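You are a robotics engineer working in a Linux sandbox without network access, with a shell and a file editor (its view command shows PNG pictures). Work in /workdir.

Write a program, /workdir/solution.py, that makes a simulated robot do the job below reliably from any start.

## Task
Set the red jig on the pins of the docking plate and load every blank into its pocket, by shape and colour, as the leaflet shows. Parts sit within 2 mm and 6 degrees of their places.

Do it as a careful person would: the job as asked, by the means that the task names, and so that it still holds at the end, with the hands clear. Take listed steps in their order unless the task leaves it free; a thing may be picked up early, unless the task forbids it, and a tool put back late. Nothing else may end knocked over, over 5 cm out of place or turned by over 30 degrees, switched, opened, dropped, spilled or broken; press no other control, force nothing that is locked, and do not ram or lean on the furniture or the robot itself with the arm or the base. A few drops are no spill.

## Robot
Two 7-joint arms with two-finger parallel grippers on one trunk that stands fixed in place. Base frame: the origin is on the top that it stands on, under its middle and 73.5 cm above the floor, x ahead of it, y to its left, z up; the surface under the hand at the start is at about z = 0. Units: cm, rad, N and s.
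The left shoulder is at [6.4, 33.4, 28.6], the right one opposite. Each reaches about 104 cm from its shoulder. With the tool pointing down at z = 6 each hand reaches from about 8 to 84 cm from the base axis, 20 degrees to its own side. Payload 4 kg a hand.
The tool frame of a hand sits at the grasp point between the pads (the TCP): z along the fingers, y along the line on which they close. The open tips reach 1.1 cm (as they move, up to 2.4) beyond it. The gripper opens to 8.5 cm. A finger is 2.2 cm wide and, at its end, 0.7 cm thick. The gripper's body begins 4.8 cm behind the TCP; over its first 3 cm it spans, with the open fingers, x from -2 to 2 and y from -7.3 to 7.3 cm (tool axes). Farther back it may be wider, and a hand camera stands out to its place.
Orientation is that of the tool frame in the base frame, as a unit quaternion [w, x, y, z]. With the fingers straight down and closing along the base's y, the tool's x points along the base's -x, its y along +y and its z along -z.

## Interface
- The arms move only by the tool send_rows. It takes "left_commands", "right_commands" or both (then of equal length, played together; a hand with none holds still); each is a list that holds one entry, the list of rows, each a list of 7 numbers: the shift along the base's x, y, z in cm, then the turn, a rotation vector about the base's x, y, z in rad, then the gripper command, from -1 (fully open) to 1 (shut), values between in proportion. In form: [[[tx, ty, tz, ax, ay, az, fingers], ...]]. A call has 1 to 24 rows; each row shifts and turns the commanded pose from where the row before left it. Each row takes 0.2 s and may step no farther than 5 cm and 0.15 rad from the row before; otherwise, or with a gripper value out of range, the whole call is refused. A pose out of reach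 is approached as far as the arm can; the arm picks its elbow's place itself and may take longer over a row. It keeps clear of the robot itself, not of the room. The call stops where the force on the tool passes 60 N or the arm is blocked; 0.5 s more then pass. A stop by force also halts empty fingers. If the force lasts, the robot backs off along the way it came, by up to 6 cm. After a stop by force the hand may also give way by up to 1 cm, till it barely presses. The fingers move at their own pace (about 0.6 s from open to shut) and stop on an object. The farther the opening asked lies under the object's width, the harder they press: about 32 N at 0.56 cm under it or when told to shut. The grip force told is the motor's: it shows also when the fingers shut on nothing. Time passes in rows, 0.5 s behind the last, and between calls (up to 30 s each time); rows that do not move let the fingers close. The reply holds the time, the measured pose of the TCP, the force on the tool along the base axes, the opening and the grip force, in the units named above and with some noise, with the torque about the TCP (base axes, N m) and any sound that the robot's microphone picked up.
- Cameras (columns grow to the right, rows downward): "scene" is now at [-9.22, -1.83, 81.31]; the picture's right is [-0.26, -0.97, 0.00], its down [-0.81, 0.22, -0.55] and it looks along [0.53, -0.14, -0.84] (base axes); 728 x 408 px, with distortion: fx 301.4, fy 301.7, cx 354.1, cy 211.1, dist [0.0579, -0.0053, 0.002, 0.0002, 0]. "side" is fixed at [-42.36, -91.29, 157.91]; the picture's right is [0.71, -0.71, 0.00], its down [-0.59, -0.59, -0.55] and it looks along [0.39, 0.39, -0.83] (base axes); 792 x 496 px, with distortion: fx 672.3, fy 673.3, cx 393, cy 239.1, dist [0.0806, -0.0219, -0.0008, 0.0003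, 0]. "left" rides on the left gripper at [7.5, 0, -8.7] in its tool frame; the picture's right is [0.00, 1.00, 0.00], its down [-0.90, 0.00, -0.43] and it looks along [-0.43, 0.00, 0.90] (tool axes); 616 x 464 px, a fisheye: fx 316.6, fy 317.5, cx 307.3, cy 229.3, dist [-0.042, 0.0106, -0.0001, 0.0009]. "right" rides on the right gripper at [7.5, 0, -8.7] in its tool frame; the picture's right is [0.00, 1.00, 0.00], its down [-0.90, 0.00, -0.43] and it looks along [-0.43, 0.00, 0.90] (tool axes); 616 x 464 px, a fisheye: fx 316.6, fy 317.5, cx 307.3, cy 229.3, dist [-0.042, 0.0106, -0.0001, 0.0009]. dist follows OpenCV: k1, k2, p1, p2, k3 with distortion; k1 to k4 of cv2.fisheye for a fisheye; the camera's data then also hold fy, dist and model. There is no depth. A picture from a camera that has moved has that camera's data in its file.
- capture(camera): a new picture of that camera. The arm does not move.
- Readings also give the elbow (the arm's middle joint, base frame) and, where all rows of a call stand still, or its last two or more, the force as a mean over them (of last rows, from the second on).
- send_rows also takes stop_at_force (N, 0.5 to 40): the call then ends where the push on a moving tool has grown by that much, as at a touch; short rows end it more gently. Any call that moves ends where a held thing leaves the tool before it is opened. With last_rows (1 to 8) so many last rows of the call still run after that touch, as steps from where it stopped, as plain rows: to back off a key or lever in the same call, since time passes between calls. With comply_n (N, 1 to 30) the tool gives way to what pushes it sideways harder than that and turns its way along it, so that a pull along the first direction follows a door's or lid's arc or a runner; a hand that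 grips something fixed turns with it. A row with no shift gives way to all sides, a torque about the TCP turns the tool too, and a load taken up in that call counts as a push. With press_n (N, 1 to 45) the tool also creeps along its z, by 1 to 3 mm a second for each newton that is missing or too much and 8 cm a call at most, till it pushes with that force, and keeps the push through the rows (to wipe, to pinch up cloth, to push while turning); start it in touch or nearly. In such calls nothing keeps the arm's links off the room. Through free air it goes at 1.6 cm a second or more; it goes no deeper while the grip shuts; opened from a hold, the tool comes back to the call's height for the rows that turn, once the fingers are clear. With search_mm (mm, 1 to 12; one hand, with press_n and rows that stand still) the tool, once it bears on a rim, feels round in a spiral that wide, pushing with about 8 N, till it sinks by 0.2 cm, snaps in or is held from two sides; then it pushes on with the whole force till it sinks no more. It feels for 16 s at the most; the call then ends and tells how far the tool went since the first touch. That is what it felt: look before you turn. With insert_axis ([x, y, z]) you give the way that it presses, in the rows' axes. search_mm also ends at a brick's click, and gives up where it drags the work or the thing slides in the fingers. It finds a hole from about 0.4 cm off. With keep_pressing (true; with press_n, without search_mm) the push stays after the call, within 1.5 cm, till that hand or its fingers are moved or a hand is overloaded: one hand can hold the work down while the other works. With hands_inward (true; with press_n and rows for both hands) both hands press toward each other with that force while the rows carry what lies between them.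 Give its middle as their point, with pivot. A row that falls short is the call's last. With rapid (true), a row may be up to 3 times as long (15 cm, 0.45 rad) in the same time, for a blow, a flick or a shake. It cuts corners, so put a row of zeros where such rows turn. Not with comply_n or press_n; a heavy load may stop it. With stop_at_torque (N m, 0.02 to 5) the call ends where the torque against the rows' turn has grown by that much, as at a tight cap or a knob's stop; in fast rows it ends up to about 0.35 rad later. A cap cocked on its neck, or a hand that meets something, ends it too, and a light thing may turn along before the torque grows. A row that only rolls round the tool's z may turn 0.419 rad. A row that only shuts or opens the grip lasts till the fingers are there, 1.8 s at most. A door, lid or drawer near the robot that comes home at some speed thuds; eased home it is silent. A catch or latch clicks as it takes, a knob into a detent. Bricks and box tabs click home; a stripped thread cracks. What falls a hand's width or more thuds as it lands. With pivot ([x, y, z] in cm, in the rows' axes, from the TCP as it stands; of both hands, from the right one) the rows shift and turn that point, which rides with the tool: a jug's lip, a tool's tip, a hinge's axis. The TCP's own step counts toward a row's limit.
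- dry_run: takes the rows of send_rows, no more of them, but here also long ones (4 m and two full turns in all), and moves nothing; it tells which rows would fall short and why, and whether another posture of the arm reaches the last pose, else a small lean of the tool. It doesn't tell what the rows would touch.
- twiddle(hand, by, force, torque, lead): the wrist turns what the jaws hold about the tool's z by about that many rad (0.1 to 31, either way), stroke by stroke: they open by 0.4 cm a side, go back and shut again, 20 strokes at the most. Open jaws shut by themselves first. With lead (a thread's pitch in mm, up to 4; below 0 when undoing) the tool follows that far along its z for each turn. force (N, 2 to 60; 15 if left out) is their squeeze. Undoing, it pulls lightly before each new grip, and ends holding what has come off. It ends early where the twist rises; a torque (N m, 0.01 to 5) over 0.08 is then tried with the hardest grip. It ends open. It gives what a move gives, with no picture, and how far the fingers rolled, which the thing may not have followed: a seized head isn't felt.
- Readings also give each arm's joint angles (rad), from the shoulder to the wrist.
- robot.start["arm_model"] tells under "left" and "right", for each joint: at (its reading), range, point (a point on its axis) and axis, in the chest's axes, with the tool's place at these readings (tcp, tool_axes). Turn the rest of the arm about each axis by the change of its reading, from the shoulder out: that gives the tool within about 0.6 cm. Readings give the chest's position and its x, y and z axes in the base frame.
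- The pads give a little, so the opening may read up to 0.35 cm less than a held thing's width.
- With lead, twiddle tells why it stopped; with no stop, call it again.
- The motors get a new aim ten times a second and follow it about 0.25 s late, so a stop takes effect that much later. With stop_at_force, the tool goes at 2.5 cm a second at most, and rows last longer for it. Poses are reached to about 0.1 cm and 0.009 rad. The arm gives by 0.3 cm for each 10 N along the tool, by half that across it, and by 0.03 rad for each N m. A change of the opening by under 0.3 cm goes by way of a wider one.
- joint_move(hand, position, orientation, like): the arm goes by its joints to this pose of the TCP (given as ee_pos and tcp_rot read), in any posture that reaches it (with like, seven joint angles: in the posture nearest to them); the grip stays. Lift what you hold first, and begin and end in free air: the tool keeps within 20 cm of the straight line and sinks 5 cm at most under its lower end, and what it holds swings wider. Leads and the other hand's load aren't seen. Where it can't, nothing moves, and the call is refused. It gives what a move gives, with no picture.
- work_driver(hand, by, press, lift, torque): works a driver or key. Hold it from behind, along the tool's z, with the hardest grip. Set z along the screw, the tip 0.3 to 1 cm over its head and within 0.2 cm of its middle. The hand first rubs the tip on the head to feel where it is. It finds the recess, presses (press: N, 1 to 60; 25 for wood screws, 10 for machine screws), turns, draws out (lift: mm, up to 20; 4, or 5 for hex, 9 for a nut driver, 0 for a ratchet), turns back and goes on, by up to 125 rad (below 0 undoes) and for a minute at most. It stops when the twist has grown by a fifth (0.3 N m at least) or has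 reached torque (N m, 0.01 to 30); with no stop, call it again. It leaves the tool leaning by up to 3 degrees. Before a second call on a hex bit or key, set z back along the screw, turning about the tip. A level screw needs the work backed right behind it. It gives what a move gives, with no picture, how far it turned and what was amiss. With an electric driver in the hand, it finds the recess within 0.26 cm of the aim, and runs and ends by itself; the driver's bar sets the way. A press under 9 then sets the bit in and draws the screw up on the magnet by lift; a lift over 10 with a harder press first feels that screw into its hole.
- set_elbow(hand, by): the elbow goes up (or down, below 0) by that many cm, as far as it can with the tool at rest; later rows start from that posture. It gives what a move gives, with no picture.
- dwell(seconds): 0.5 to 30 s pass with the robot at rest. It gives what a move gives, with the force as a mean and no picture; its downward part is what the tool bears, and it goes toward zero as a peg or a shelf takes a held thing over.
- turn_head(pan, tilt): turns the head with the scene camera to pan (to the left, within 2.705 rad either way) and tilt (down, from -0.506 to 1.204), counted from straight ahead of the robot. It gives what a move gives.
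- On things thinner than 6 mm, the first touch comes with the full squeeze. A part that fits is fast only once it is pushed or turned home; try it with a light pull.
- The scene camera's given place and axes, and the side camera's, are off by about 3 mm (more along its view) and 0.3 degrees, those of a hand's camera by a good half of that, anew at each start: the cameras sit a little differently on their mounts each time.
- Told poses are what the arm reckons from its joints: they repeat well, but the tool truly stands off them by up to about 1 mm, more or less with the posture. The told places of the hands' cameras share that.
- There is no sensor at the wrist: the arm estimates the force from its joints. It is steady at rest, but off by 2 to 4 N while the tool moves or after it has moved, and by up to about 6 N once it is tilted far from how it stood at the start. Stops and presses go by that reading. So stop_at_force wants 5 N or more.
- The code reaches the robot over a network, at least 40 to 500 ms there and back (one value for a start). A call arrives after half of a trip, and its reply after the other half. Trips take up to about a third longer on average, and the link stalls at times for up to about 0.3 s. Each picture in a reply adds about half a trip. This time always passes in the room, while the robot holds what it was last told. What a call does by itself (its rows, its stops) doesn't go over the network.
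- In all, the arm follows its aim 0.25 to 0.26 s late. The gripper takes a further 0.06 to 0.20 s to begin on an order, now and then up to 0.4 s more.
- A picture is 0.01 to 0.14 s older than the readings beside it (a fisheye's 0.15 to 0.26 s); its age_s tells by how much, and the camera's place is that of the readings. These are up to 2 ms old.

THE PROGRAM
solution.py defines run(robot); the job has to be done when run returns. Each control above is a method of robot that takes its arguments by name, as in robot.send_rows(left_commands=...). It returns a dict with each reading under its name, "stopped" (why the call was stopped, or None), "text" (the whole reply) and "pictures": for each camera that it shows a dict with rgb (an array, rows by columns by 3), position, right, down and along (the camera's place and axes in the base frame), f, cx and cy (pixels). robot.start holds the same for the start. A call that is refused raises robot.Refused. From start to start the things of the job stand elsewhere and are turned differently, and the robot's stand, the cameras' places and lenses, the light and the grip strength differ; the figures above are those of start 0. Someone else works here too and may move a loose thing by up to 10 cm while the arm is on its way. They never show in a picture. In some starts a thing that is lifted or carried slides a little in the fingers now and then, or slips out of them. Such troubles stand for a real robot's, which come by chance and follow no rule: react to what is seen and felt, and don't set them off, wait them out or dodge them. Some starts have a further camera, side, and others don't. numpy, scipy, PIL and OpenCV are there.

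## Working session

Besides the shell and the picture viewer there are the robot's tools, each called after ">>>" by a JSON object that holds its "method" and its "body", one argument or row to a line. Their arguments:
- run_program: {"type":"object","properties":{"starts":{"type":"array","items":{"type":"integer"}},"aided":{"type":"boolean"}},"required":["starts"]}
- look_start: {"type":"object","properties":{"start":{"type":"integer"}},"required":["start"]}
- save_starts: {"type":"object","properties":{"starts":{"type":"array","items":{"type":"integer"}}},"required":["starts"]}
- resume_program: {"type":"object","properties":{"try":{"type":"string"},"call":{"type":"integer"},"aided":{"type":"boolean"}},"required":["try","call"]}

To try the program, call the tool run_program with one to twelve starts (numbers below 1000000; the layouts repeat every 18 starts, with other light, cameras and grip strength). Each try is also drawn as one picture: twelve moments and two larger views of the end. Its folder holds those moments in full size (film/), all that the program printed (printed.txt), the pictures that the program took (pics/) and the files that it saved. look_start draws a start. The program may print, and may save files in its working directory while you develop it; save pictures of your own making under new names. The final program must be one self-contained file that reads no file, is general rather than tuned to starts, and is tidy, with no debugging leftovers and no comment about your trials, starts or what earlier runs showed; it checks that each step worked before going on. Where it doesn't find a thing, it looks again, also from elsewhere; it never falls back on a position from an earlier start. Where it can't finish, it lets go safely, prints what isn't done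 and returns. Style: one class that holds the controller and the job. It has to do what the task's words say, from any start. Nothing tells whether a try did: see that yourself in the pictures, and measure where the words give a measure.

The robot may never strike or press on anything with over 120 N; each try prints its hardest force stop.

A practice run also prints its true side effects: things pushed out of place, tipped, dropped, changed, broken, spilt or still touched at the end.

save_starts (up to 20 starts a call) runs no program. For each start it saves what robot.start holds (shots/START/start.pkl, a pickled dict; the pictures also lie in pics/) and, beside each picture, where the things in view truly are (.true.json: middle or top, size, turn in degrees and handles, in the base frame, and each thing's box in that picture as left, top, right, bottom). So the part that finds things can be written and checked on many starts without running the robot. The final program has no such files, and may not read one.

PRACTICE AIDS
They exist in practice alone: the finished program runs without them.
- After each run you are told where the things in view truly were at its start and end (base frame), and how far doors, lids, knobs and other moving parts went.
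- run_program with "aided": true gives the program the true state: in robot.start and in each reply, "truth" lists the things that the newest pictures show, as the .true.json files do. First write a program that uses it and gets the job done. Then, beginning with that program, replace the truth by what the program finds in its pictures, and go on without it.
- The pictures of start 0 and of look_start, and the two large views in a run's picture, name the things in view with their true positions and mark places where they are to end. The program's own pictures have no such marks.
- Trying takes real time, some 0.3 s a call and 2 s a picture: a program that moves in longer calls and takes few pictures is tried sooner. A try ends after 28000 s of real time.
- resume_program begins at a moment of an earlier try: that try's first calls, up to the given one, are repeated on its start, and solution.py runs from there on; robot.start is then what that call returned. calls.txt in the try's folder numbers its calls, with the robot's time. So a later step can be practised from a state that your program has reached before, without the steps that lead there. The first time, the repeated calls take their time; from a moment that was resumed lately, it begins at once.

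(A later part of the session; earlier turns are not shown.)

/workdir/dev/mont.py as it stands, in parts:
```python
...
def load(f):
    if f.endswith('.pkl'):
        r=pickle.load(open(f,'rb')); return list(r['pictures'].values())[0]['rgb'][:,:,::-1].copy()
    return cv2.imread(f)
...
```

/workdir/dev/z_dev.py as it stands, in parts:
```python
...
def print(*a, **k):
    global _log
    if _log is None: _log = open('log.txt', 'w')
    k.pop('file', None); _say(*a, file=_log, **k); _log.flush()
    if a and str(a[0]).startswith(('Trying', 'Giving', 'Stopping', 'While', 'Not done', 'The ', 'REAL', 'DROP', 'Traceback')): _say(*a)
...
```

>>> {"method": "run_program", "body": {
  "starts": [4000,4001,4002,4003,4004,4005,4008,4011,4014,4015,4016,4017]
}}

```text
start 4000: the program ran to its end; ended at 475 s after 253 calls; force stops 0; side effects: none; picture: runs/019_start4000/film.png
truly, at the start (base frame, cm): red jig middle [29.7, 41.4, 1.7], turned 73.0 degrees; white name blank middle [46.8, -33.0, 0.7], turned 96.0 degrees; white name blank middle [13.2, 6.1, 0.7], turned -55.0 degrees; white name blank middle [36.0, -5.4, 0.7], turned -46.0 degrees; white name blank middle [27.6, -17.7, 0.7], turned -45.0 degrees; blue hexagon blank middle [50.8, -10.3, 0.7], turned 73.0 degrees; yellow hexagon blank middle [36.9, -29.9, 0.7], turned 169.0 degrees; yellow hexagon blank middle [23.2, -4.9, 0.7], turned -177.0 degrees; blue hexagon blank middle [49.2, -22.3, 0.7], turned 13.0 degrees; gold round blank middle [30.4, -12.4, 0.7], turned -88.0 degrees; black round blank middle [13.9, -8.9, 0.7], turned 115.0 degrees; gold round blank middle [14.9, -2.2, 0.7], turned 124.0 degrees; black round blank middle [36.3, -23.4, 0.7], turned 165.0 degrees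; beech shield blank middle [40.2, -16.9, 0.7], turned -146.0 degrees; beech shield blank middle [18.5, -30.4, 0.7], turned 18.0 degrees; beech shield blank middle [50.1, -1.2, 0.7], turned 55.0 degrees
truly, at the end (base frame, cm): red jig middle [36.0, 11.0, 2.5], turned -90.0 degrees; white name blank middle [44.3, 19.7, 1.9], turned -90.0 degrees; white name blank middle [44.2, 13.9, 1.9], turned -90.0 degrees; white name blank middle [44.2, 2.3, 1.9], turned 90.0 degrees; white name blank middle [44.3, 8.2, 1.9], turned 90.0 degrees; blue hexagon blank middle [39.6, 2.3, 1.9], turned 150.0 degrees; yellow hexagon blank middle [39.6, 8.1, 1.9], turned -150.0 degrees; yellow hexagon blank middle [39.7, 13.9, 1.9], turned 151.0 degrees; blue hexagon blank middle [39.7, 19.7, 1.9], turned 90.0 degrees; gold round blank middle [32.4, 19.7, 1.9], turned -58.0 degrees; black round blank middle [32.5, 2.3, 1.9], turned 86.0 degrees; gold round blank middle [32.4, 8.1, 1.9], turned 94.0 degrees; black round blank middle [32.5, 13.9, 1.9], turned -165.0 degrees; beech shield blank middle [27.9, 19.8, 1.9], turned 90.0 degrees; beech shield blank middle [27.8, 7.9, 1.9], turned -90.0 degrees; beech shield blank middle [27.9, 13.8, 1.9], turned -90.0 degrees
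The jig is docked and loaded.

start 4001: the program ran to its end; ended at 504 s after 272 calls; force stops 0; side effects: none; picture: runs/019_start4001/film.png
truly, at the start (base frame, cm): red jig middle [32.7, 38.6, 1.7], turned 130.0 degrees; white name blank middle [37.4, -37.7, 0.7], turned -11.0 degrees; white name blank middle [35.5, -15.1, 0.7], turned -178.0 degrees; white name blank middle [59.9, -17.9, 0.7], turned -104.0 degrees; white name blank middle [29.5, -17.0, 0.7], turned -99.0 degrees; blue hexagon blank middle [48.6, -19.6, 0.7], turned 116.0 degrees; yellow hexagon blank middle [30.8, -35.7, 0.7], turned -150.0 degrees; yellow hexagon blank middle [15.7, -10.8, 0.7], turned -127.0 degrees; blue hexagon blank middle [42.6, -28.3, 0.7], turned 39.0 degrees; gold round blank middle [21.7, -10.5, 0.7], turned -98.0 degrees; black round blank middle [23.8, -31.9, 0.7], turned 23.0 degrees; gold round blank middle [31.8, -9.8, 0.7], turned -101.0 degrees; black round blank middle [30.3, -24.2, 0.7], turned 139.0 degrees; beech shield blank middle [42.5, -21.9, 0.7], turned -121.0 degrees; beech shield blank middle [16.2, -33.7, 0.7], turned 0.0 degrees; beech shield blank middle [44.9, -13.6, 0.7], turned -75.0 degrees
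truly, at the end (base frame, cm): red jig middle [36.0, 6.0, 2.5], turned -90.0 degrees; white name blank middle [44.2, 8.9, 1.9], turned -90.0 degrees; white name blank middle [44.2, 14.7, 1.9], turned -90.0 degrees; white name blank middle [44.1, -2.7, 1.9], turned 90.0 degrees; white name blank middle [44.2, 3.1, 1.9], turned 90.0 degrees; blue hexagon blank middle [39.6, -2.7, 1.9], turned 90.0 degrees; yellow hexagon blank middle [39.6, 9.0, 1.9], turned -150.0 degrees; yellow hexagon blank middle [39.6, 3.1, 1.9], turned -90.0 degrees; blue hexagon blank middle [39.7, 14.7, 1.9], turned 90.0 degrees; gold round blank middle [32.4, 14.7, 1.9], turned -98.0 degrees; black round blank middle [32.4, -2.7, 1.9], turned 24.0 degrees; gold round blank middle [32.4, 3.2, 1.9], turned -10.0 degrees; black round blank middle [32.4, 9.0, 1.9], turned 170.0 degrees; beech shield blank middle [27.8, 8.9, 1.9], turned -90.0 degrees; beech shield blank middle [27.8, 3.0, 1.9], turned -90.0 degrees; beech shield blank middle [27.8, 14.8, 1.9], turned 91.0 degrees
Trying again: the beech piece slipped out of the fingers.
The jig is docked and loaded.

start 4002: the program ran to its end; ended at 449 s after 243 calls; force stops 0; side effects: none; picture: runs/019_start4002/film.png
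truly, at the start (base frame, cm): red jig middle [37.9, 37.3, 1.7], turned 77.0 degrees; white name blank middle [47.4, -38.2, 0.7], turned 46.0 degrees; white name blank middle [20.1, -7.2, 0.7], turned 164.0 degrees; white name blank middle [34.3, -21.9, 0.7], turned 79.0 degrees; white name blank middle [34.7, -28.6, 0.7], turned -87.0 degrees; blue hexagon blank middle [44.3, -10.4, 0.7], turned 35.0 degrees; yellow hexagon blank middle [37.2, -34.2, 0.7], turned 145.0 degrees; yellow hexagon blank middle [32.2, -9.8, 0.7], turned -74.0 degrees; blue hexagon blank middle [45.4, -28.7, 0.7], turned -5.0 degrees; gold round blank middle [27.2, -28.2, 0.7], turned -30.0 degrees; black round blank middle [5.5, -19.3, 0.7], turned -108.0 degrees; gold round blank middle [18.5, 0.1, 0.7], turned -133.0 degrees; black round blank middle [29.1, -33.3, 0.7], turned 9.0 degrees; beech shield blank middle [41.4, -22.7, 0.7], turned -123.0 degrees; beech shield blank middle [23.0, -40.9, 0.7], turned -20.0 degrees; beech shield blank middle [28.8, -18.7, 0.7], turned 132.0 degrees
truly, at the end (base frame, cm): red jig middle [36.0, 6.0, 2.5], turned -90.0 degrees; white name blank middle [44.2, 8.9, 1.9], turned -90.0 degrees; white name blank middle [44.2, -2.8, 1.9], turned 90.0 degrees; white name blank middle [44.2, 3.0, 1.9], turned 90.0 degrees; white name blank middle [44.2, 14.7, 1.9], turned -89.0 degrees; blue hexagon blank middle [39.6, 14.7, 1.9], turned 91.0 degrees; yellow hexagon blank middle [39.6, 8.8, 1.9], turned -150.0 degrees; yellow hexagon blank middle [39.6, 3.1, 1.9], turned -29.0 degrees; blue hexagon blank middle [39.6, -2.8, 1.9], turned 31.0 degrees; gold round blank middle [32.4, 3.0, 1.9], turned -31.0 degrees; black round blank middle [32.4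, -2.7, 1.9], turned 162.0 degrees; gold round blank middle [32.4, 14.6, 1.9], turned -133.0 degrees; black round blank middle [32.4, 8.8, 1.9], turned 42.0 degrees; beech shield blank middle [27.8, 8.8, 1.9], turned -90.0 degrees; beech shield blank middle [27.8, 2.9, 1.9], turned -90.0 degrees; beech shield blank middle [27.8, 14.7, 1.9], turned 89.0 degrees
The jig is docked and loaded.

start 4003: the program ran to its end; ended at 502 s after 249 calls; force stops 0; side effects: none; picture: runs/019_start4003/film.png
truly, at the start (base frame, cm): red jig middle [38.6, 50.5, 1.7], turned -127.0 degrees; white name blank middle [50.0, -27.3, 0.7], turned -174.0 degrees; white name blank middle [21.2, -1.9, 0.7], turned -88.0 degrees; white name blank middle [59.3, -16.7, 0.7], turned -1.0 degrees; white name blank middle [46.6, -18.4, 0.7], turned 0.0 degrees; blue hexagon blank middle [51.5, -9.9, 0.7], turned -21.0 degrees; yellow hexagon blank middle [39.0, -40.6, 0.7], turned -91.0 degrees; yellow hexagon blank middle [12.0, -8.2, 0.7], turned 111.0 degrees; blue hexagon blank middle [51.3, -37.3, 0.7], turned 60.0 degrees; gold round blank middle [19.4, -7.7, 0.7], turned -169.0 degrees; black round blank middle [21.2, -29.3, 0.7], turned -167.0 degrees; gold round blank middle [33.3, -9.6, 0.7], turned -44.0 degrees; black round blank middle [32.1, -30.7, 0.7], turned 42.0 degrees; beech shield blank middle [28.1, -25.3, 0.7], turned -85.0 degrees; beech shield blank middle [32.1, -38.1, 0.7], turned -11.0 degrees; beech shield blank middle [35.0, -16.3, 0.7], turned 90.0 degrees
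truly, at the end (base frame, cm): red jig middle [36.0, 6.0, 2.5], turned -90.0 degrees; white name blank middle [44.2, 14.7, 1.9], turned -90.0 degrees; white name blank middle [44.2, 3.1, 1.9], turned 90.0 degrees; white name blank middle [44.3, -2.7, 1.9], turned 90.0 degrees; white name blank middle [44.2, 8.9, 1.9], turned -90.0 degrees; blue hexagon blank middle [39.7, -2.7, 1.9], turned -30.0 degrees; yellow hexagon blank middle [39.7, 8.9, 1.9], turned 30.0 degrees; yellow hexagon blank middle [39.6, 3.1, 1.9], turned 90.0 degrees; blue hexagon blank middle [39.6, 14.7, 1.9], turned 90.0 degrees; gold round blank middle [32.5, 14.7, 1.9], turned -168.0 degrees; black round blank middle [32.4, -2.7, 1.9], turned -167.0 degrees; gold round blank middle [32.4, 3.1, 1.9], turned 46.0 degrees; black round blank middle [32.4, 8.9, 1.9], turned 42.0 degrees; beech shield blank middle [27.8, 8.7, 1.9], turned -90.0 degrees; beech shield blank middle [27.8, 3.0, 1.9], turned -90.0 degrees; beech shield blank middle [27.9, 14.7, 1.9], turned 90.0 degrees
The jig is docked and loaded.

start 4004: the program ran to its end; ended at 724 s after 371 calls; force stops 0; side effects: none; picture: runs/019_start4004/film.png
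truly, at the start (base frame, cm): red jig middle [40.1, 47.0, 1.7], turned -88.0 degrees; white name blank middle [34.5, -25.1, 0.7], turned -45.0 degrees; white name blank middle [28.2, -13.8, 0.7], turned 42.0 degrees; white name blank middle [50.7, -16.5, 0.7], turned 120.0 degrees; white name blank middle [45.5, -26.7, 0.7], turned -8.0 degrees; blue hexagon blank middle [51.1, 3.4, 0.7], turned 23.0 degrees; yellow hexagon blank middle [37.4, -33.9, 0.7], turned -135.0 degrees; yellow hexagon blank middle [21.5, -20.9, 0.7], turned 36.0 degrees; blue hexagon blank middle [44.4, -20.6, 0.7], turned -112.0 degrees; gold round blank middle [28.7, -20.4, 0.7], turned -71.0 degrees; black round blank middle [14.9, -14.0, 0.7], turned 88.0 degrees; gold round blank middle [27.3, -8.0, 0.7], turned -87.0 degrees; black round blank middle [34.5, -17.2, 0.7], turned 168.0 degrees; beech shield blank middle [34.0, -7.8, 0.7], turned 20.0 degrees; beech shield blank middle [14.7, -37.4, 0.7], turned -92.0 degrees; beech shield blank middle [40.8, -9.4, 0.7], turned -67.0 degrees
truly, at the end (base frame, cm): red jig middle [36.0, 11.0, 2.5], turned -90.0 degrees; white name blank middle [44.2, 19.8, 1.9], turned -90.0 degrees; white name blank middle [44.2, 8.2, 1.9], turned 90.0 degrees; white name blank middle [44.2, 13.9, 1.9], turned -90.0 degrees; white name blank middle [44.2, 2.3, 1.9], turned 90.0 degrees; blue hexagon blank middle [39.6, 2.4, 1.9], turned 30.0 degrees; yellow hexagon blank middle [39.6, 13.9, 1.9], turned -90.0 degrees; yellow hexagon blank middle [39.6, 8.2, 1.9], turned 150.0 degrees; blue hexagon blank middle [39.6, 19.7, 1.9], turned -30.0 degrees; gold round blank middle [32.4, 8.1, 1.9], turned -42.0 degrees; black round blank middle [32.4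, 2.3, 1.9], turned 123.0 degrees; gold round blank middle [32.4, 19.8, 1.9], turned -88.0 degrees; black round blank middle [32.4, 13.9, 1.9], turned -162.0 degrees; beech shield blank middle [27.8, 19.8, 1.9], turned 90.0 degrees; beech shield blank middle [27.8, 8.1, 1.9], turned -91.0 degrees; beech shield blank middle [27.8, 13.8, 1.9], turned -90.0 degrees
Trying again: the yellow piece slipped out of the fingers.
Trying again: the black piece slipped out of the fingers.
Trying again: the black piece slipped out of the fingers.
Trying again: the grip on the black piece missed.
The jig is docked and loaded.

start 4005: the program ran to its end; ended at 750 s after 318 calls; force stops 0; side effects: none; picture: runs/019_start4005/film.png
truly, at the start (base frame, cm): red jig middle [24.0, 8.8, 1.7], turned -62.0 degrees; white name blank middle [31.3, -71.8, 0.7], turned -97.0 degrees; white name blank middle [0.6, -40.7, 0.7], turned -59.0 degrees; white name blank middle [39.2, -46.6, 0.7], turned -87.0 degrees; white name blank middle [29.1, -62.2, 0.7], turned -142.0 degrees; blue hexagon blank middle [33.5, -43.6, 0.7], turned -82.0 degrees; yellow hexagon blank middle [3.1, -66.2, 0.7], turned -86.0 degrees; yellow hexagon blank middle [6.4, -53.0, 0.7], turned -37.0 degrees; blue hexagon blank middle [37.0, -60.0, 0.7], turned 132.0 degrees; gold round blank middle [19.5, -55.2, 0.7], turned 160.0 degrees; black round blank middle [13.5, -63.9, 0.7], turned -24.0 degrees; gold round blank middle [12.1, -27.6, 0.7], turned 0.0 degrees; black round blank middle [13.4, -58.4, 0.7], turned -125.0 degrees; beech shield blank middle [16.0, -42.2, 0.7], turned -138.0 degrees; beech shield blank middle [22.5, -71.6, 0.7], turned 83.0 degrees; beech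 shield blank middle [40.1, -41.4, 0.7], turned 9.0 degrees
truly, at the end (base frame, cm): red jig middle [26.0, -24.0, 2.5], turned -90.0 degrees; white name blank middle [34.2, -26.9, 1.9], turned 90.0 degrees; white name blank middle [34.3, -32.7, 1.9], turned 90.0 degrees; white name blank middle [34.2, -21.1, 1.9], turned -90.0 degrees; white name blank middle [34.2, -15.3, 1.9], turned -90.0 degrees; blue hexagon blank middle [29.7, -15.3, 1.9], turned 30.0 degrees; yellow hexagon blank middle [29.6, -21.2, 1.9], turned -30.0 degrees; yellow hexagon blank middle [29.7, -26.9, 1.9], turned 30.0 degrees; blue hexagon blank middle [29.7, -32.8, 1.9], turned -150.0 degrees; gold round blank middle [22.4, -15.3, 1.9], turned -110.0 degrees; black round blank middle [22.4, -21.2, 1.9], turned 65.0 degrees; gold round blank middle [22.4, -26.9, 1.9], turned 1.0 degrees; black round blank middle [22.5, -32.7, 1.9], turned -35.0 degrees; beech shield blank middle [17.9, -27.0, 1.9], turned -90.0 degrees; beech shield blank middle [17.9, -15.2, 1.9], turned 90.0 degrees; beech shield blank middle [17.8, -21.2, 1.9], turned -90.0 degrees
The jig is docked and loaded.

start 4008: the program ran to its end; ended at 547 s after 253 calls; force stops 0; side effects: none; picture: runs/019_start4008/film.png
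truly, at the start (base frame, cm): red jig middle [27.9, 43.6, 1.7], turned 75.0 degrees; white name blank middle [28.0, -23.5, 0.7], turned -24.0 degrees; white name blank middle [24.0, -10.3, 0.7], turned -111.0 degrees; white name blank middle [51.3, -13.0, 0.7], turned -18.0 degrees; white name blank middle [36.2, -28.8, 0.7], turned -87.0 degrees; blue hexagon blank middle [43.8, -11.9, 0.7], turned -93.0 degrees; yellow hexagon blank middle [23.8, -37.3, 0.7], turned 8.0 degrees; yellow hexagon blank middle [6.8, -13.5, 0.7], turned -152.0 degrees; blue hexagon blank middle [38.8, -17.3, 0.7], turned -124.0 degrees; gold round blank middle [27.7, -15.9, 0.7], turned -102.0 degrees; black round blank middle [8.4, -22.1, 0.7], turned -85.0 degrees; gold round blank middle [14.9, -3.4, 0.7], turned -87.0 degrees; black round blank middle [18.9, -22.1, 0.7], turned -99.0 degrees; beech shield blank middle [30.0, -9.2, 0.7], turned -11.0 degrees; beech shield blank middle [2.5, -23.4, 0.7], turned 111.0 degrees; beech shield blank middle [40.0, -5.0, 0.7], turned -5.0 degrees
truly, at the end (base frame, cm): red jig middle [31.0, 11.0, 2.5], turned -90.0 degrees; white name blank middle [39.3, 2.3, 1.9], turned 91.0 degrees; white name blank middle [39.2, 8.0, 1.9], turned 90.0 degrees; white name blank middle [39.2, 13.9, 1.9], turned -90.0 degrees; white name blank middle [39.2, 19.7, 1.9], turned -90.0 degrees; blue hexagon blank middle [34.6, 19.7, 1.9], turned -30.0 degrees; yellow hexagon blank middle [34.6, 13.9, 1.9], turned -150.0 degrees; yellow hexagon blank middle [34.6, 8.1, 1.9], turned -30.0 degrees; blue hexagon blank middle [34.6, 2.3, 1.9], turned -150.0 degrees; gold round blank middle [27.4, 8.1, 1.9], turned -102.0 degrees; black round blank middle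 [27.4, 2.3, 1.9], turned -55.0 degrees; gold round blank middle [27.4, 19.7, 1.9], turned -87.0 degrees; black round blank middle [27.4, 13.9, 1.9], turned -130.0 degrees; beech shield blank middle [22.8, 19.8, 1.9], turned 90.0 degrees; beech shield blank middle [22.8, 7.9, 1.9], turned -90.0 degrees; beech shield blank middle [22.9, 13.8, 1.9], turned -90.0 degrees
The jig is docked and loaded.

start 4011: the program ran to its end; ended at 551 s after 313 calls; force stops 0; side effects: none; picture: runs/019_start4011/film.png
truly, at the start (base frame, cm): red jig middle [31.9, 26.7, 1.7], turned -77.0 degrees; white name blank middle [38.1, -58.1, 0.7], turned 95.0 degrees; white name blank middle [19.2, -20.8, 0.7], turned -10.0 degrees; white name blank middle [53.0, -39.0, 0.7], turned -11.0 degrees; white name blank middle [34.0, -44.0, 0.7], turned -5.0 degrees; blue hexagon blank middle [44.6, -33.6, 0.7], turned 86.0 degrees; yellow hexagon blank middle [29.5, -54.1, 0.7], turned -50.0 degrees; yellow hexagon blank middle [23.5, -44.6, 0.7], turned -172.0 degrees; blue hexagon blank middle [50.2, -46.7, 0.7], turned 21.0 degrees; gold round blank middle [22.5, -37.2, 0.7], turned 76.0 degrees; black round blank middle [6.5, -49.4, 0.7], turned 104.0 degrees; gold round blank middle [29.5, -30.1, 0.7], turned -66.0 degrees; black round blank middle [31.8, -37.8, 0.7], turned -92.0 degrees; beech shield blank middle [45.2, -40.1, 0.7], turned -121.0 degrees; beech shield blank middle [29.1, -59.9, 0.7], turned -74.0 degrees; beech shield blank middle [37.5, -37.0, 0.7], turned -69.0 degrees
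truly, at the end (base frame, cm): red jig middle [36.0, -14.0, 2.5], turned -90.0 degrees; white name blank middle [44.1, -5.4, 1.9], turned -90.0 degrees; white name blank middle [44.2, -22.7, 1.9], turned 90.0 degrees; white name blank middle [44.2, -17.0, 1.9], turned 90.0 degrees; white name blank middle [44.2, -11.2, 1.9], turned -90.0 degrees; blue hexagon blank middle [39.6, -22.8, 1.9], turned 29.0 degrees; yellow hexagon blank middle [39.6, -11.2, 1.9], turned -90.0 degrees; yellow hexagon blank middle [39.6, -16.9, 1.9], turned 30.0 degrees; blue hexagon blank middle [39.5, -5.3, 1.9], turned 90.0 degrees; gold round blank middle [32.4, -16.9, 1.9], turned 76.0 degrees; black round blank middle [32.4, -22.7, 1.9], turned -166.0 degrees; gold round blank middle [32.4, -5.3, 1.9], turned 9.0 degrees; black round blank middle [32.4, -11.2, 1.9], turned -32.0 degrees; beech shield blank middle [27.8, -11.2, 1.9], turned -90.0 degrees; beech shield blank middle [27.8, -5.3, 1.9], turned 89.0 degrees; beech shield blank middle [27.8, -17.0, 1.9], turned -90.0 degrees
Trying again: the grip on the gold piece missed.
Trying again: the grip on the gold piece missed.
Trying again: the grip on the gold piece missed.
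Trying again: the grip on the gold piece missed.
Trying again: the gold piece slipped out of the fingers.
The jig is docked and loaded.

start 4014: the program ran to its end; ended at 521 s after 258 calls; force stops 0; side effects: none; picture: runs/019_start4014/film.png
truly, at the start (base frame, cm): red jig middle [29.3, 18.4, 1.7], turned -66.0 degrees; white name blank middle [44.4, -64.1, 0.7], turned -76.0 degrees; white name blank middle [15.7, -28.2, 0.7], turned -90.0 degrees; white name blank middle [59.8, -39.4, 0.7], turned 38.0 degrees; white name blank middle [34.5, -52.0, 0.7], turned 137.0 degrees; blue hexagon blank middle [51.3, -40.1, 0.7], turned 26.0 degrees; yellow hexagon blank middle [20.8, -65.5, 0.7], turned 95.0 degrees; yellow hexagon blank middle [18.1, -34.2, 0.7], turned -102.0 degrees; blue hexagon blank middle [44.8, -50.8, 0.7], turned 152.0 degrees; gold round blank middle [31.2, -44.1, 0.7], turned 131.0 degrees; black round blank middle [16.5, -42.4, 0.7], turned 142.0 degrees; gold round blank middle [30.1, -31.8, 0.7], turned -87.0 degrees; black round blank middle [26.9, -54.9, 0.7], turned 77.0 degrees; beech shield blank middle [39.2, -42.2, 0.7], turned -21.0 degrees; beech shield blank middle [11.2, -54.7, 0.7], turned -79.0 degrees; beech shield blank middle [32.3, -36.8, 0.7], turned 81.0 degrees
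truly, at the end (base frame, cm): red jig middle [36.0, -14.0, 2.5], turned -90.0 degrees; white name blank middle [44.2, -16.9, 1.9], turned 90.0 degrees; white name blank middle [44.2, -11.1, 1.9], turned -90.0 degrees; white name blank middle [44.2, -22.7, 1.9], turned 90.0 degrees; white name blank middle [44.2, -5.4, 1.9], turned -90.0 degrees; blue hexagon blank middle [39.6, -22.7, 1.9], turned 31.0 degrees; yellow hexagon blank middle [39.6, -11.1, 1.9], turned 149.0 degrees; yellow hexagon blank middle [39.7, -16.9, 1.9], turned 30.0 degrees; blue hexagon blank middle [39.6, -5.3, 1.9], turned -150.0 degrees; gold round blank middle [32.4, -5.3, 1.9], turned -169.0 degrees; black round blank middle [32.4, -22.7, 1.9], turned 172.0 degrees; gold round blank middle [32.4, -16.9, 1.9], turned -58.0 degrees; black round blank middle [32.4, -11.1, 1.9], turned 136.0 degrees; beech shield blank middle [27.8, -5.2, 1.9], turned 90.0 degrees; beech shield blank middle [27.8, -17.0, 1.9], turned -90.0 degrees; beech shield blank middle [27.8, -11.2, 1.9], turned -90.0 degrees
The jig is docked and loaded.

start 4015: the program ran to its end; ended at 588 s after 254 calls; force stops 0; side effects: none; picture: runs/019_start4015/film.png
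truly, at the start (base frame, cm): red jig middle [30.9, 37.0, 1.7], turned 41.0 degrees; white name blank middle [53.2, -31.1, 0.7], turned -4.0 degrees; white name blank middle [19.9, 5.4, 0.7], turned -179.0 degrees; white name blank middle [46.5, -18.2, 0.7], turned 37.0 degrees; white name blank middle [40.6, -29.4, 0.7], turned -105.0 degrees; blue hexagon blank middle [44.1, -9.7, 0.7], turned 114.0 degrees; yellow hexagon blank middle [38.9, -36.5, 0.7], turned -48.0 degrees; yellow hexagon blank middle [16.6, -11.6, 0.7], turned 129.0 degrees; blue hexagon blank middle [46.2, -28.5, 0.7], turned -52.0 degrees; gold round blank middle [31.3, -21.8, 0.7], turned -85.0 degrees; black round blank middle [25.2, -20.9, 0.7], turned -128.0 degrees; gold round blank middle [22.2, -11.3, 0.7], turned 77.0 degrees; black round blank middle [33.2, -27.3, 0.7], turned -136.0 degrees; beech shield blank middle [40.7, -21.3, 0.7], turned -74.0 degrees; beech shield blank middle [26.5, -35.3, 0.7], turned -2.0 degrees; beech shield blank middle [30.8, -15.1, 0.7], turned 58.0 degrees
truly, at the end (base frame, cm): red jig middle [36.0, 6.0, 2.5], turned -90.0 degrees; white name blank middle [44.2, 8.8, 1.9], turned -90.0 degrees; white name blank middle [44.2, 3.0, 1.9], turned 90.0 degrees; white name blank middle [44.2, -2.7, 1.9], turned 90.0 degrees; white name blank middle [44.2, 14.6, 1.9], turned -90.0 degrees; blue hexagon blank middle [39.6, -2.7, 1.9], turned 30.0 degrees; yellow hexagon blank middle [39.6, 8.8, 1.9], turned -30.0 degrees; yellow hexagon blank middle [39.6, 3.1, 1.9], turned -150.0 degrees; blue hexagon blank middle [39.7, 14.7, 1.9], turned 30.0 degrees; gold round blank middle [32.4, 14.7, 1.9], turned -54.0 degrees; black round blank middle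 [32.4, -2.7, 1.9], turned -157.0 degrees; gold round blank middle [32.4, 3.1, 1.9], turned 77.0 degrees; black round blank middle [32.4, 8.9, 1.9], turned -106.0 degrees; beech shield blank middle [27.8, 8.8, 1.9], turned -90.0 degrees; beech shield blank middle [27.8, 3.0, 1.9], turned -90.0 degrees; beech shield blank middle [27.8, 14.8, 1.9], turned 90.0 degrees
Trying again: the grip on the beech piece missed.
The jig is docked and loaded.

start 4016: the program ran to its end; ended at 628 s after 272 calls; force stops 0; side effects: none; picture: runs/019_start4016/film.png
truly, at the start (base frame, cm): red jig middle [28.0, 34.8, 1.7], turned -178.0 degrees; white name blank middle [46.3, -40.3, 0.7], turned -100.0 degrees; white name blank middle [21.3, -5.8, 0.7], turned 158.0 degrees; white name blank middle [52.0, -17.8, 0.7], turned -97.0 degrees; white name blank middle [45.9, -29.9, 0.7], turned -115.0 degrees; blue hexagon blank middle [49.4, -9.2, 0.7], turned 137.0 degrees; yellow hexagon blank middle [33.1, -39.5, 0.7], turned 38.0 degrees; yellow hexagon blank middle [18.7, -23.2, 0.7], turned 169.0 degrees; blue hexagon blank middle [63.6, -24.2, 0.7], turned 22.0 degrees; gold round blank middle [28.9, -17.4, 0.7], turned 112.0 degrees; black round blank middle [24.8, -24.0, 0.7], turned -102.0 degrees; gold round blank middle [37.1, -12.7, 0.7], turned 25.0 degrees; black round blank middle [32.6, -25.0, 0.7], turned -55.0 degrees; beech shield blank middle [40.0, -25.7, 0.7], turned -80.0 degrees; beech shield blank middle [15.3, -30.0, 0.7], turned 81.0 degrees; beech shield blank middle [30.7, -11.6, 0.7], turned -39.0 degrees
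truly, at the end (base frame, cm): red jig middle [36.0, 6.0, 2.5], turned -90.0 degrees; white name blank middle [44.2, -2.7, 1.9], turned 90.0 degrees; white name blank middle [44.2, 3.1, 1.9], turned 90.0 degrees; white name blank middle [44.2, 8.9, 1.9], turned -90.0 degrees; white name blank middle [44.2, 14.7, 1.9], turned -90.0 degrees; blue hexagon blank middle [39.5, -2.8, 1.9], turned 31.0 degrees; yellow hexagon blank middle [39.6, 8.8, 1.9], turned 151.0 degrees; yellow hexagon blank middle [39.6, 3.1, 1.9], turned -92.0 degrees; blue hexagon blank middle [39.6, 14.6, 1.9], turned 90.0 degrees; gold round blank middle [32.4, 3.1, 1.9], turned 142.0 degrees; black round blank middle [32.4, -2.7, 1.9], turned -132.0 degrees; gold round blank middle [32.4, 14.6, 1.9], turned 55.0 degrees; black round blank middle [32.4, 8.8, 1.9], turned -56.0 degrees; beech shield blank middle [27.8, 14.8, 1.9], turned 90.0 degrees; beech shield blank middle [27.8, 2.9, 1.9], turned -90.0 degrees; beech shield blank middle [27.8, 8.8, 1.9], turned -89.0 degrees
The jig is docked and loaded.

start 4017: the program ran to its end; ended at 497 s after 272 calls; force stops 0; side effects: none; picture: runs/019_start4017/film.png
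truly, at the start (base frame, cm): red jig middle [36.0, 35.1, 1.7], turned 76.0 degrees; white name blank middle [45.2, -38.8, 0.7], turned 61.0 degrees; white name blank middle [13.2, 1.3, 0.7], turned 47.0 degrees; white name blank middle [51.8, -21.2, 0.7], turned 154.0 degrees; white name blank middle [31.6, -31.6, 0.7], turned -128.0 degrees; blue hexagon blank middle [44.7, -13.6, 0.7], turned 148.0 degrees; yellow hexagon blank middle [34.0, -39.6, 0.7], turned -14.0 degrees; yellow hexagon blank middle [19.9, -16.7, 0.7], turned -124.0 degrees; blue hexagon blank middle [45.5, -22.1, 0.7], turned 47.0 degrees; gold round blank middle [28.1, -19.1, 0.7], turned 92.0 degrees; black round blank middle [25.9, -26.2, 0.7], turned -130.0 degrees; gold round blank middle [21.0, -2.9, 0.7], turned -162.0 degrees; black round blank middle [25.9, -33.4, 0.7], turned -28.0 degrees; beech shield blank middle [33.3, -25.7, 0.7], turned -137.0 degrees; beech shield blank middle [15.3, -33.8, 0.7], turned -61.0 degrees; beech shield blank middle [30.3, -11.8, 0.7], turned -41.0 degrees
truly, at the end (base frame, cm): red jig middle [36.0, 6.0, 2.5], turned -90.0 degrees; white name blank middle [44.2, 3.2, 1.9], turned 90.0 degrees; white name blank middle [44.2, 8.9, 1.9], turned -90.0 degrees; white name blank middle [44.2, 14.7, 1.9], turned -90.0 degrees; white name blank middle [44.2, -2.7, 1.9], turned 90.0 degrees; blue hexagon blank middle [39.6, 14.7, 1.9], turned -151.0 degrees; yellow hexagon blank middle [39.6, 8.9, 1.9], turned 30.0 degrees; yellow hexagon blank middle [39.6, 3.1, 1.9], turned -30.0 degrees; blue hexagon blank middle [39.6, -2.7, 1.9], turned 30.0 degrees; gold round blank middle [32.4, 3.1, 1.9], turned 122.0 degrees; black round blank middle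 [32.4, 8.9, 1.9], turned -130.0 degrees; gold round blank middle [32.4, 14.7, 1.9], turned -162.0 degrees; black round blank middle [32.4, -2.7, 1.9], turned 2.0 degrees; beech shield blank middle [27.9, 8.9, 1.9], turned -90.0 degrees; beech shield blank middle [27.8, 3.0, 1.9], turned -90.0 degrees; beech shield blank middle [27.8, 14.9, 1.9], turned 90.0 degrees
The jig is docked and loaded.
```

```bash
cd /workdir && md5sum solution.py dev/final_019.py && ls runs/019_start4011 runs/019_start4011/film && ls runs/019_start4011/pics | wc -l && head -5 runs/019_start4011/calls.txt && cat runs/019_start4011/printed.txt
```

```text
c102b54eb98cc4f06aa797b5fca93bf9  solution.py
c102b54eb98cc4f06aa797b5fca93bf9  dev/final_019.py
runs/019_start4011:
calls.txt
film
film.png
pics
printed.txt
solution.py

runs/019_start4011/film:
00_0s.png
01_30s.png
02_57s.png
03_82s.png
04_112s.png
05_142s.png
06_181s.png
07_235s.png
08_296s.png
09_368s.png
10_457s.png
11_551s.png
154
1 0.9 s dry_run
2 4.5 s send_rows
3 4.5 s capture
4 4.7 s dry_run
5 8.9 s send_rows
Trying again: the grip on the gold piece missed.
Trying again: the grip on the gold piece missed.
Trying again: the grip on the gold piece missed.
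Trying again: the grip on the gold piece missed.
Trying again: the gold piece slipped out of the fingers.
The jig is docked and loaded.
```

View /workdir/runs/019_start4011/film.png

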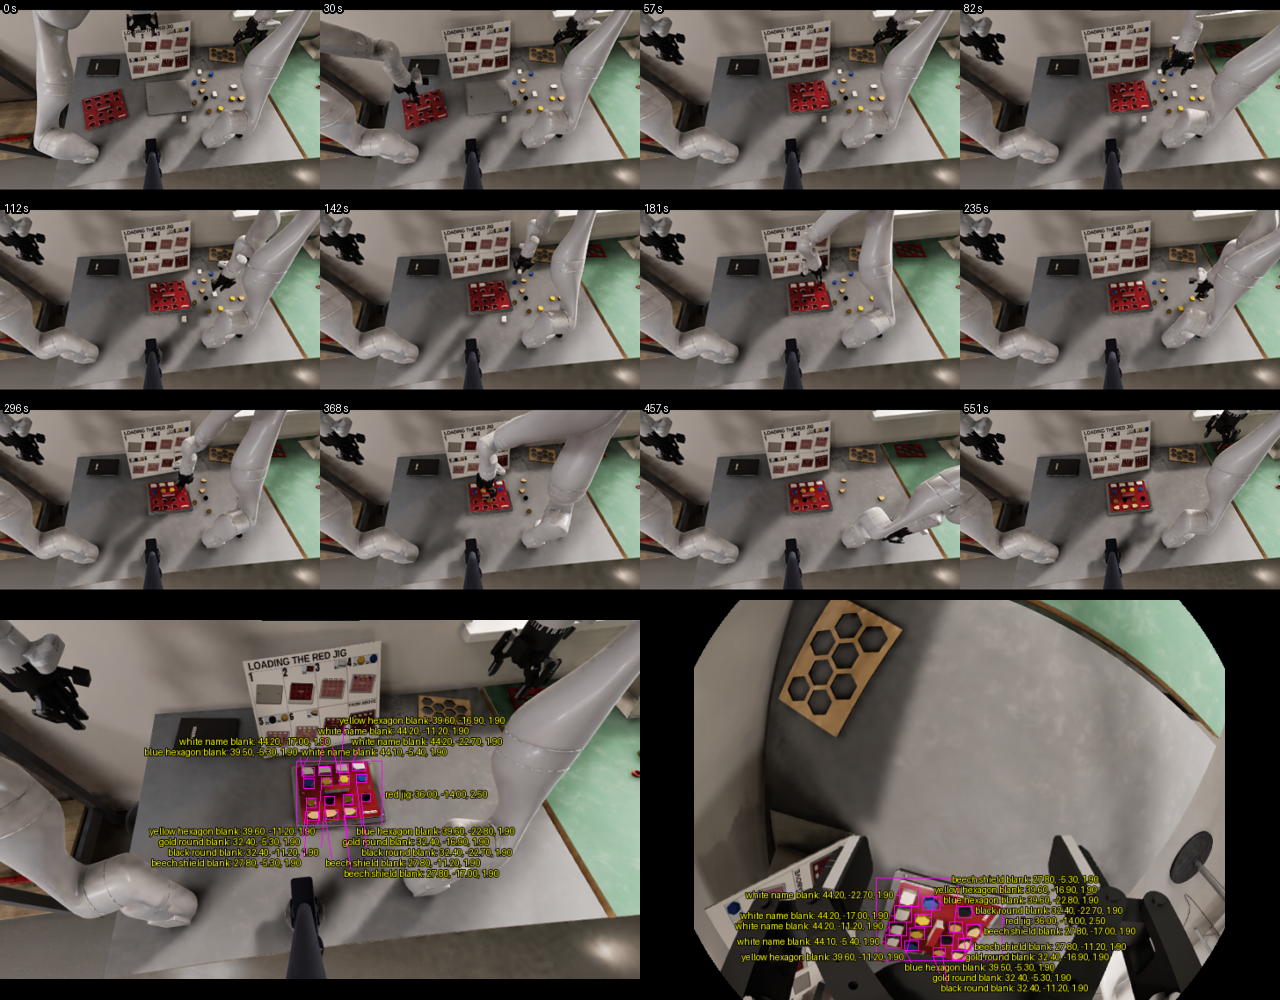

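```bash
cd /workdir && sed -n 150,250p runs/019_start4011/calls.txt | tr '\n' ';' ; echo; ls runs/019_start4011/pics | grep png | tr '\n' ' '; cat dev/z_dev.py
```

```text
150 283.7 s capture;151 284.3 s dry_run;152 287.7 s send_rows;153 287.8 s capture;154 288.9 s dry_run;155 291.7 s send_rows;156 293.1 s send_rows;157 295.9 s send_rows;158 296.0 s capture;159 298.8 s send_rows;160 300.0 s send_rows;161 302.0 s send_rows;162 302.1 s capture;163 303.2 s dry_run;164 306.4 s send_rows;165 306.4 s capture;166 307.6 s dry_run;167 310.4 s send_rows;168 312.0 s send_rows;169 313.8 s send_rows;170 315.0 s send_rows;171 316.1 s dry_run;172 317.8 s send_rows;173 317.9 s capture;174 318.9 s dry_run;175 321.7 s send_rows;176 323.3 s send_rows;177 325.2 s send_rows;178 326.4 s send_rows;179 327.5 s dry_run;180 329.1 s send_rows;181 329.2 s capture;182 330.2 s dry_run;183 333.0 s send_rows;184 334.6 s send_rows;185 336.4 s send_rows;186 337.6 s send_rows;187 338.4 s dry_run;188 340.0 s send_rows;189 340.1 s capture;190 341.1 s dry_run;191 343.9 s send_rows;192 345.3 s send_rows;193 347.1 s send_rows;194 348.3 s send_rows;195 349.4 s dry_run;196 351.0 s send_rows;197 351.1 s capture;198 352.0 s dry_run;199 354.8 s send_rows;200 356.2 s send_rows;201 359.6 s send_rows;202 360.9 s send_rows;203 362.7 s send_rows;204 364.3 s send_rows;205 364.5 s dry_run;206 368.3 s send_rows;207 368.4 s capture;208 368.6 s dry_run;209 372.6 s send_rows;210 372.6 s capture;211 372.8 s dry_run;212 376.9 s send_rows;213 376.9 s capture;214 382.6 s dry_run;215 384.8 s send_rows;216 384.9 s capture;217 385.5 s dry_run;218 388.3 s send_rows;219 389.7 s send_rows;220 391.9 s send_rows;221 392.0 s capture;222 395.2 s send_rows;223 396.6 s send_rows;224 398.6 s send_rows;225 398.6 s capture;226 401.2 s set_elbow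;227 401.3 s dry_run;228 404.7 s send_rows;229 404.8 s capture;230 406.5 s dry_run;231 409.3 s send_rows;232 410.7 s send_rows;233 413.9 s send_rows;234 413.9 s capture;235 417.1 s send_rows;236 418.2 s send_rows;237 420.2 s send_rows;238 420.3 s capture;239 421.0 s dry_run;240 427.0 s send_rows;241 428.6 s send_rows;242 428.7 s capture;243 431.7 s set_elbow;244 431.8 s dry_run;245 434.6 s send_rows;246 436.0 s send_rows;247 439.0 s send_rows;248 439.1 s capture;249 442.2 s send_rows;250 443.4 s send_rows;
000_left.png 000_right.png 000_scene.png 000_side.png 003_left.png 007_left.png 010_left.png 014_left.png 019_left.png 023_left.png 031_left.png 036_left.png 044_right.png 048_right.png 052_right.png 055_right.png 059_right.png 067_right.png 072_right.png 077_right.png 083_right.png 088_right.png 092_right.png 096_right.png 102_right.png 107_right.png 110_right.png 114_right.png 117_right.png 121_right.png 127_right.png 131_right.png 135_right.png 141_right.png 147_right.png 151_right.png 157_right.png 162_right.png 165_right.png 170_right.png 176_right.png 181_right.png 184_right.png 190_right.png 194_right.png 197_right.png 206_right.png 215_right.png 223_right.png 232_right.png 243_right.png 246_right.png 249_right.png 252_right.png 258_right.png 262_right.png 266_right.png 272_right.png 276_right.png 280_right.png 287_right.png 291_right.png 294_right.png 301_right.png 305_right.png 308_right.png 315_right.png 319_right.png 322_right.png 327_right.png 332_right.png 335_right.png 340_right.png 344_right.png 347_right.png 351_right.png 354_right.png 

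# ======== development wrapper (never in the final program)
import pickle as _pk, time as _tm, sys as _sys, traceback as _tb
np.set_printoptions(precision=2, suppress=True, linewidth=220)
_LIMIT = 20000
_DROP = 0
_JIGDROP = 0
_STAND = 0
_SKEW = 0
_fits = []
_fit_edges = fit_edges
def fit_edges(views, edges, pose, *a, **k):
    r = _fit_edges(views, edges, pose, *a, **k); r.first = pose; _fits.append(r); del _fits[:-12]; return r
_held = []
_fit_held = fit_held_blank
def fit_held_blank(view, kind, pose, hand):
    _held[:] = [_fit_held(view, kind, pose, hand), pose]; return _held[0]
def _drop_row(s, j, rows):
    track = np.array(j.readings[j.hand + '_ee_pos']) + np.cumsum(rows, axis=0)[:, :3]
    over = np.flatnonzero(polygon_gap(PLATE, seen_from(j.plate, track)) < -1.0)
    if j.load.kind != 'jig' and len(over) and s.rng.random() < 0.6: return int(np.clip(over[0] - s.rng.integers(0, 2), 2, len(rows) - 4))
    return int(s.rng.uniform(0.5, 0.95) * (len(rows) - 3))
class _Proxy:
    def __init__(s, robot):
        s.r = robot; s.Refused = robot.Refused; s.n = 0; s.job = None; s.truth = robot.start.get('truth'); s.caps = []; s.t0 = _tm.time(); s.dry = 0; s.rng = np.random.default_rng(int(abs(sum(robot.start['right_ee_pos']) * 1000) + np.asarray(robot.start['pictures']['scene']['rgb'])[::7, ::7].sum()))
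        s.start = {k: v for k, v in robot.start.items() if k != 'truth'}
    def __getattr__(s, name):
        f = getattr(s.r, name)
        def call(**k):
            if _tm.time() - s.t0 > _LIMIT: raise SystemExit('out of real time')
            j = s.job; h = j.hand
            st = [fr.name for fr in _tb.extract_stack()[:-1] if fr.name not in ('run', 'call', '<module>', 'wrapped', '<listcomp>')][-5:]
            drop = name == 'send_rows' and j.load and j.load.place is not None and 'grip' in st and 'follow' in st and len(k[h + '_commands'][0]) > 8 and s.rng.random() < (_JIGDROP if j.load.kind == 'jig' else _DROP)
            if drop:
                rows = [list(x) for x in k[h + '_commands'][0]]; i = _drop_row(s, j, rows); rows = rows[:i + 4]
                for x in rows[i:]: x[6] = 1 - 2 * (j.load.width + 2.0) / FULL_OPENING
                f(**{h + '_commands': [rows]}); s.n += 1; print('DROP', j.load.kind, i, len(k[h + '_commands'][0]))
                k = {h + '_commands': [[[0.0] * 6 + rows[-1][6:]]]}
            try: r = f(**k)
            except s.Refused as e: print('   REFUSED', name, str(e)[:300]); raise
            s.n += 1
            if r.get('truth') is not None and name == 'capture': s.truth = r['truth']
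            if name == 'capture':
                s.caps.append(dict(n=s.n, cam=k['camera'], stack=st, truth=r.get('truth'), pose=j.pose(), width=j.width(), mount=j.mounts.get(h), plate=j.plate, leaflet=j.leaflet,
                                   jig=j.jig and j.jig.pose.copy(), seated={i: (b.kind, b.pose) for i, b in j.seated.items()}, loose=[(b.kind, b.pose) for b in j.loose],
                                   load=j.load and (j.load.kind, j.load_pose()), astray=j.astray and (j.astray.kind, j.astray.pose), pic={a: b for a, b in r['pictures'][k['camera']].items() if a != 'rgb'}))
                cv2.imwrite('c%04d.png' % s.n, np.asarray(r['pictures'][k['camera']]['rgb'])[:, :, ::-1]); _pk.dump(s.caps, open('caps.pkl', 'wb'))
                print(f'  [{s.n}] capture', k['camera'], '/'.join(st))
            elif name == 'dry_run':
                if 'fall short' in r['text']: print(f'  [{s.n}] dry', r['text'][:150])
            else:
                j0 = j.readings; j.readings = r; p = j.pose(); j.readings = j0
                rows = k.get(h + '_commands', [[]])[0]
                print(f'  [{s.n}] t{r["time_s"]:.0f}/{_tm.time()-s.t0:.0f} {"/".join(st[-4:])} {name if name != "send_rows" else ""}', h[0], len(rows), np.array2string(p, precision=3), 'w', r[h + '_grip_width'], 'F', r[h + '_contact_force'], 'q', np.array2string(np.array(r[h + '_joint angles']), precision=1), (r['stopped'] or '')[:200], r['text'].split('\n')[0][:200] if 'search_mm' in k else '')
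            return {a: b for a, b in r.items() if a != 'truth'}
        return call
def _true(px, kind, pose):
    T = [t for t in (px.truth or []) if t['name'].startswith('red jig' if kind == 'jig' else kind) and ('blank' in t['name'] or kind == 'jig')]
    if not T: return ''
    t = min(T, key=lambda t: np.hypot(*(np.array(t['centre'][:2]) - pose[:2])))
    c = placed([(0, 0, 0.7 if kind == 'jig' else -0.7)], pose)[0]
    return f"TRUE-est {np.array(t['centre']) - c} yaw {np.degrees(wrap(np.radians(t['yaw']) - pose[3], 2 * PI / SHAPES[kind].repeats)):.1f} tilt {t['tilt']}"
def _stand_up(job, index, rng):
    global grips_of
    kind = POCKETS[index][0]; orig = grips_of; plans = job.plans; target = job.target_of(index)
    holds, widths, costs, alike = orig(kind)
    grips_of = lambda k: (holds, widths, costs + 100 * (np.abs(np.abs(holds[:, 5]) - 0.78) > 0.01) + 100 * (holds[:, 2] < 0.1), alike)
    job.plans = lambda thing, target: [changed(q, place=None, hold=combined(inverse(thing.pose), q.pick)) for q in plans(thing, target) if abs(q.pick[5]) > 0.7]
    try: job.take(kind, target)
    finally: grips_of = orig; del job.plans
    job.load.hold[5] *= -1; job.load.hold[2] = -0.2
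    job.set_down(target); b = job.astray
    print('DROP stood', kind, b.pose)
    job.astray = SimpleNamespace(kind=kind, pose=b.pose + pose_of(*rng.uniform(-3, 3, 2), 2))
def _skew(job, index, rng):
    global grips_of
    kind = POCKETS[index][0]; orig = grips_of; target = job.target_of(index)
    holds, widths, costs, alike = orig(kind)
    odd = np.array([w not in (2.6, 2.8, 3.8) for w in widths]) if SHAPES[kind] is not ROUND else np.hypot(holds[:, 0], holds[:, 1]) < 0.2
    w = rng.choice(sorted({x for x, o in zip(widths, odd) if o})); tilt = rng.choice([-0.78, -0.52] if SHAPES[kind] is ROUND else [-0.78, -0.52, 0.0])
    grips_of = lambda k: (holds, widths, costs + 100 * ~(odd & (np.array(widths) == w)) + 50 * (np.abs(holds[:, 5] - tilt) > 0.01) - 8 * (np.hypot(holds[:, 0], holds[:, 1]) < 0.2) * (rng.random() < 0), alike)
    plans = job.plans; job.plans = lambda thing, target: [q for q in plans(thing, target) if q.place is None]
    try: job.take(kind, target)
    finally: grips_of = orig; del job.plans
    print('DROP skew', kind, w, tilt, job.load.width, job.load.hold)
_trace = trace_blank
_wrong = [1]
def trace_blank(views, kind, near, solids):
    b = _trace(views, kind, near, solids)
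    if _STAND and b and kind == 'white' and _wrong and abs(axes_of(b.pose)[2, 2]) < 0.3:
        _wrong.pop(); c = placed([(0, 0, -1.4)], b.pose)[0]; b.pose = pose_of(*c, b.pose[3] + PI, *b.pose[4:]); print('DROP reversed')
    return b
_log = None
_say = print
def print(*a, **k):
    global _log
    if _log is None: _log = open('log.txt', 'w')
    k.pop('file', None); _say(*a, file=_log, **k); _log.flush()
    if a and str(a[0]).startswith(('Trying', 'Giving', 'Stopping', 'While', 'Not done', 'The ', 'REAL', 'DROP', 'Traceback')): _say(*a)
def run(robot):
    px = _Proxy(robot); job = JigLoader(px); px.job = job
    def hook(name, after):
        f = getattr(job, name)
        def wrapped(*a, **k):
            r = None
            try:
                r = f(*a, **k); return r
            finally:
                try: after(r, *a)
                except Exception as e: print('   hook error', name, repr(e))
        setattr(job, name, wrapped)
    hook('find_fixtures', lambda r: print('FIXTURES', job.plate, job.leaflet))
    hook('calibrate', lambda r: print('CALIB', job.hand, np.array2string(job.mounts[job.hand], precision=4), np.array2string(job.jig.pose, precision=3), _true(px, 'jig', job.jig.pose)))
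    hook('measure_plate', lambda r: print('PLATE', np.array2string(job.plate, precision=3), job.leaflet))
    hook('note_blanks', lambda r, *v: print('MAP', ' '.join(f'{b.kind}({b.pose[0]:.0f},{b.pose[1]:.0f}){b.score:.2f}' for b in job.loose)))
    hook('choose', lambda r, *a: print('PLAN', r and (r.kind, r.hand, round(float(r.cost), 1), r.width, r.pick, r.place, _true(px, r.kind, r.thing.pose))))
    def aim(r, i):
        if i is None: print('AIM jig', np.array2string(job.load.hold, precision=3), _true(px, 'jig', job.load_pose()))
        else:
            jig = _fits[-10]; fit = _held[0]; pose = _held[1]
            print('AIM', i, job.load.kind, 'jig', np.array2string((jig.pose - job.jig.pose)[:4], precision=3), jig.count, '%.2f' % jig.share, 'blank', np.array2string(combined(inverse(pose), fit.pose)[:4], precision=3), fit.count, '%.2f' % fit.share, _true(px, job.load.kind, pose))
    hook('aim', aim)
    hook('lower', lambda r, p, o: print('LOWER %.2f' % r, (job.pose() - p)[:2]))
    hook('sits_in_pocket', lambda r, i, v: print('SEAT', i, POCKETS[i][0], r, '%.2f %d' % (_fits[-1].share, _fits[-1].count), _fits[-1].pose - _fits[-1].first, _true(px, POCKETS[i][0], job.target_of(i))))
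    hook('find_astray', lambda r: print('ASTRAY', [(b.kind, b.pose, round(b.score, 2), _true(px, b.kind, b.pose)) for b in job.loose if b.pixel == 0], job.jig.pose))
    bring = job.bring; stood = set()
    def bring2(index):
        if index is not None and index not in stood and not job.done(index) and not job.load and not job.astray and px.rng.random() < _STAND * (3 if index == 0 else 1):
            try: _stand_up(job, index, px.rng)
            except (RuntimeError, LookupError) as e: print('DROP stand failed', e)
        if index is not None and index not in stood and not job.done(index) and not job.load and not job.astray and px.rng.random() < _SKEW * (2 if index > 11 else 1):
            try: _skew(job, index, px.rng)
            except (RuntimeError, LookupError) as e: print('DROP skew failed', POCKETS[index][0], e)
        stood.add(index); return bring(index)
    job.bring = bring2
    try: job.run()
    except BaseException: print(_tb.format_exc())
    import resource
    print('REAL %.0f s, calls %d, cpu %.0f, mem %.0f MB' % (_tm.time() - px.t0, px.n, _tm.process_time(), resource.getrusage(0).ru_maxrss / 1024))
```

```bash
cd /workdir && python - <<'E'
import cv2,glob,numpy as np,json
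fs=sorted(glob.glob('runs/019_start4011/pics/*_right.png'))
caps=[l.split()[0] for l in open('runs/019_start4011/calls.txt') if 'capture' in l]
allp=sorted(f for f in glob.glob('runs/019_start4011/pics/*.png') if '/000_' not in f)
print(len(caps),len(allp))
m=dict(zip(map(int,caps),allp))
sel=[c for c in m if 162<=c<=221]
ims=[]
for c in sel:
    im=cv2.imread(m[c]); j=json.load(open(m[c][:-4]+'.json'))
    print(c,m[c][-13:],np.round(j['position'],2),np.round(j['along'],2))
    cv2.putText(im,str(c),(10,30),0,1,(0,255,255),2); ims.append(im)
while len(ims)%3: ims.append(ims[0]*0)
cv2.imwrite('/tmp/m.png',np.vstack([np.hstack(ims[i:i+3]) for i in range(0,len(ims),3)]))
E
```

```text
73 73
162 194_right.png [ 46.04 -19.09  17.37] [-0.38 -0.22 -0.9 ]
165 197_right.png [ 37.92 -34.93  15.22] [-0.5   0.29 -0.82]
173 206_right.png [ 38.   -35.14  15.16] [-0.5   0.29 -0.82]
181 215_right.png [ 37.79 -35.28  15.08] [-0.5   0.29 -0.82]
189 223_right.png [ 37.8  -35.16  15.12] [-0.5   0.29 -0.82]
197 232_right.png [ 38.   -34.99  15.19] [-0.5   0.29 -0.82]
207 243_right.png [ 35.24 -17.46  23.14] [-0.2   0.38 -0.9 ]
210 246_right.png [37.34 -5.83 23.17] [-0.32 -0.29 -0.9 ]
213 249_right.png [25.6  -6.44 23.21] [ 0.35 -0.25 -0.9 ]
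216 252_right.png [24.57 -9.99 18.02] [ 0.37 -0.21 -0.9 ]
221 258_right.png [24.73 -5.23 15.15] [ 0.44 -0.01 -0.9 ]
```

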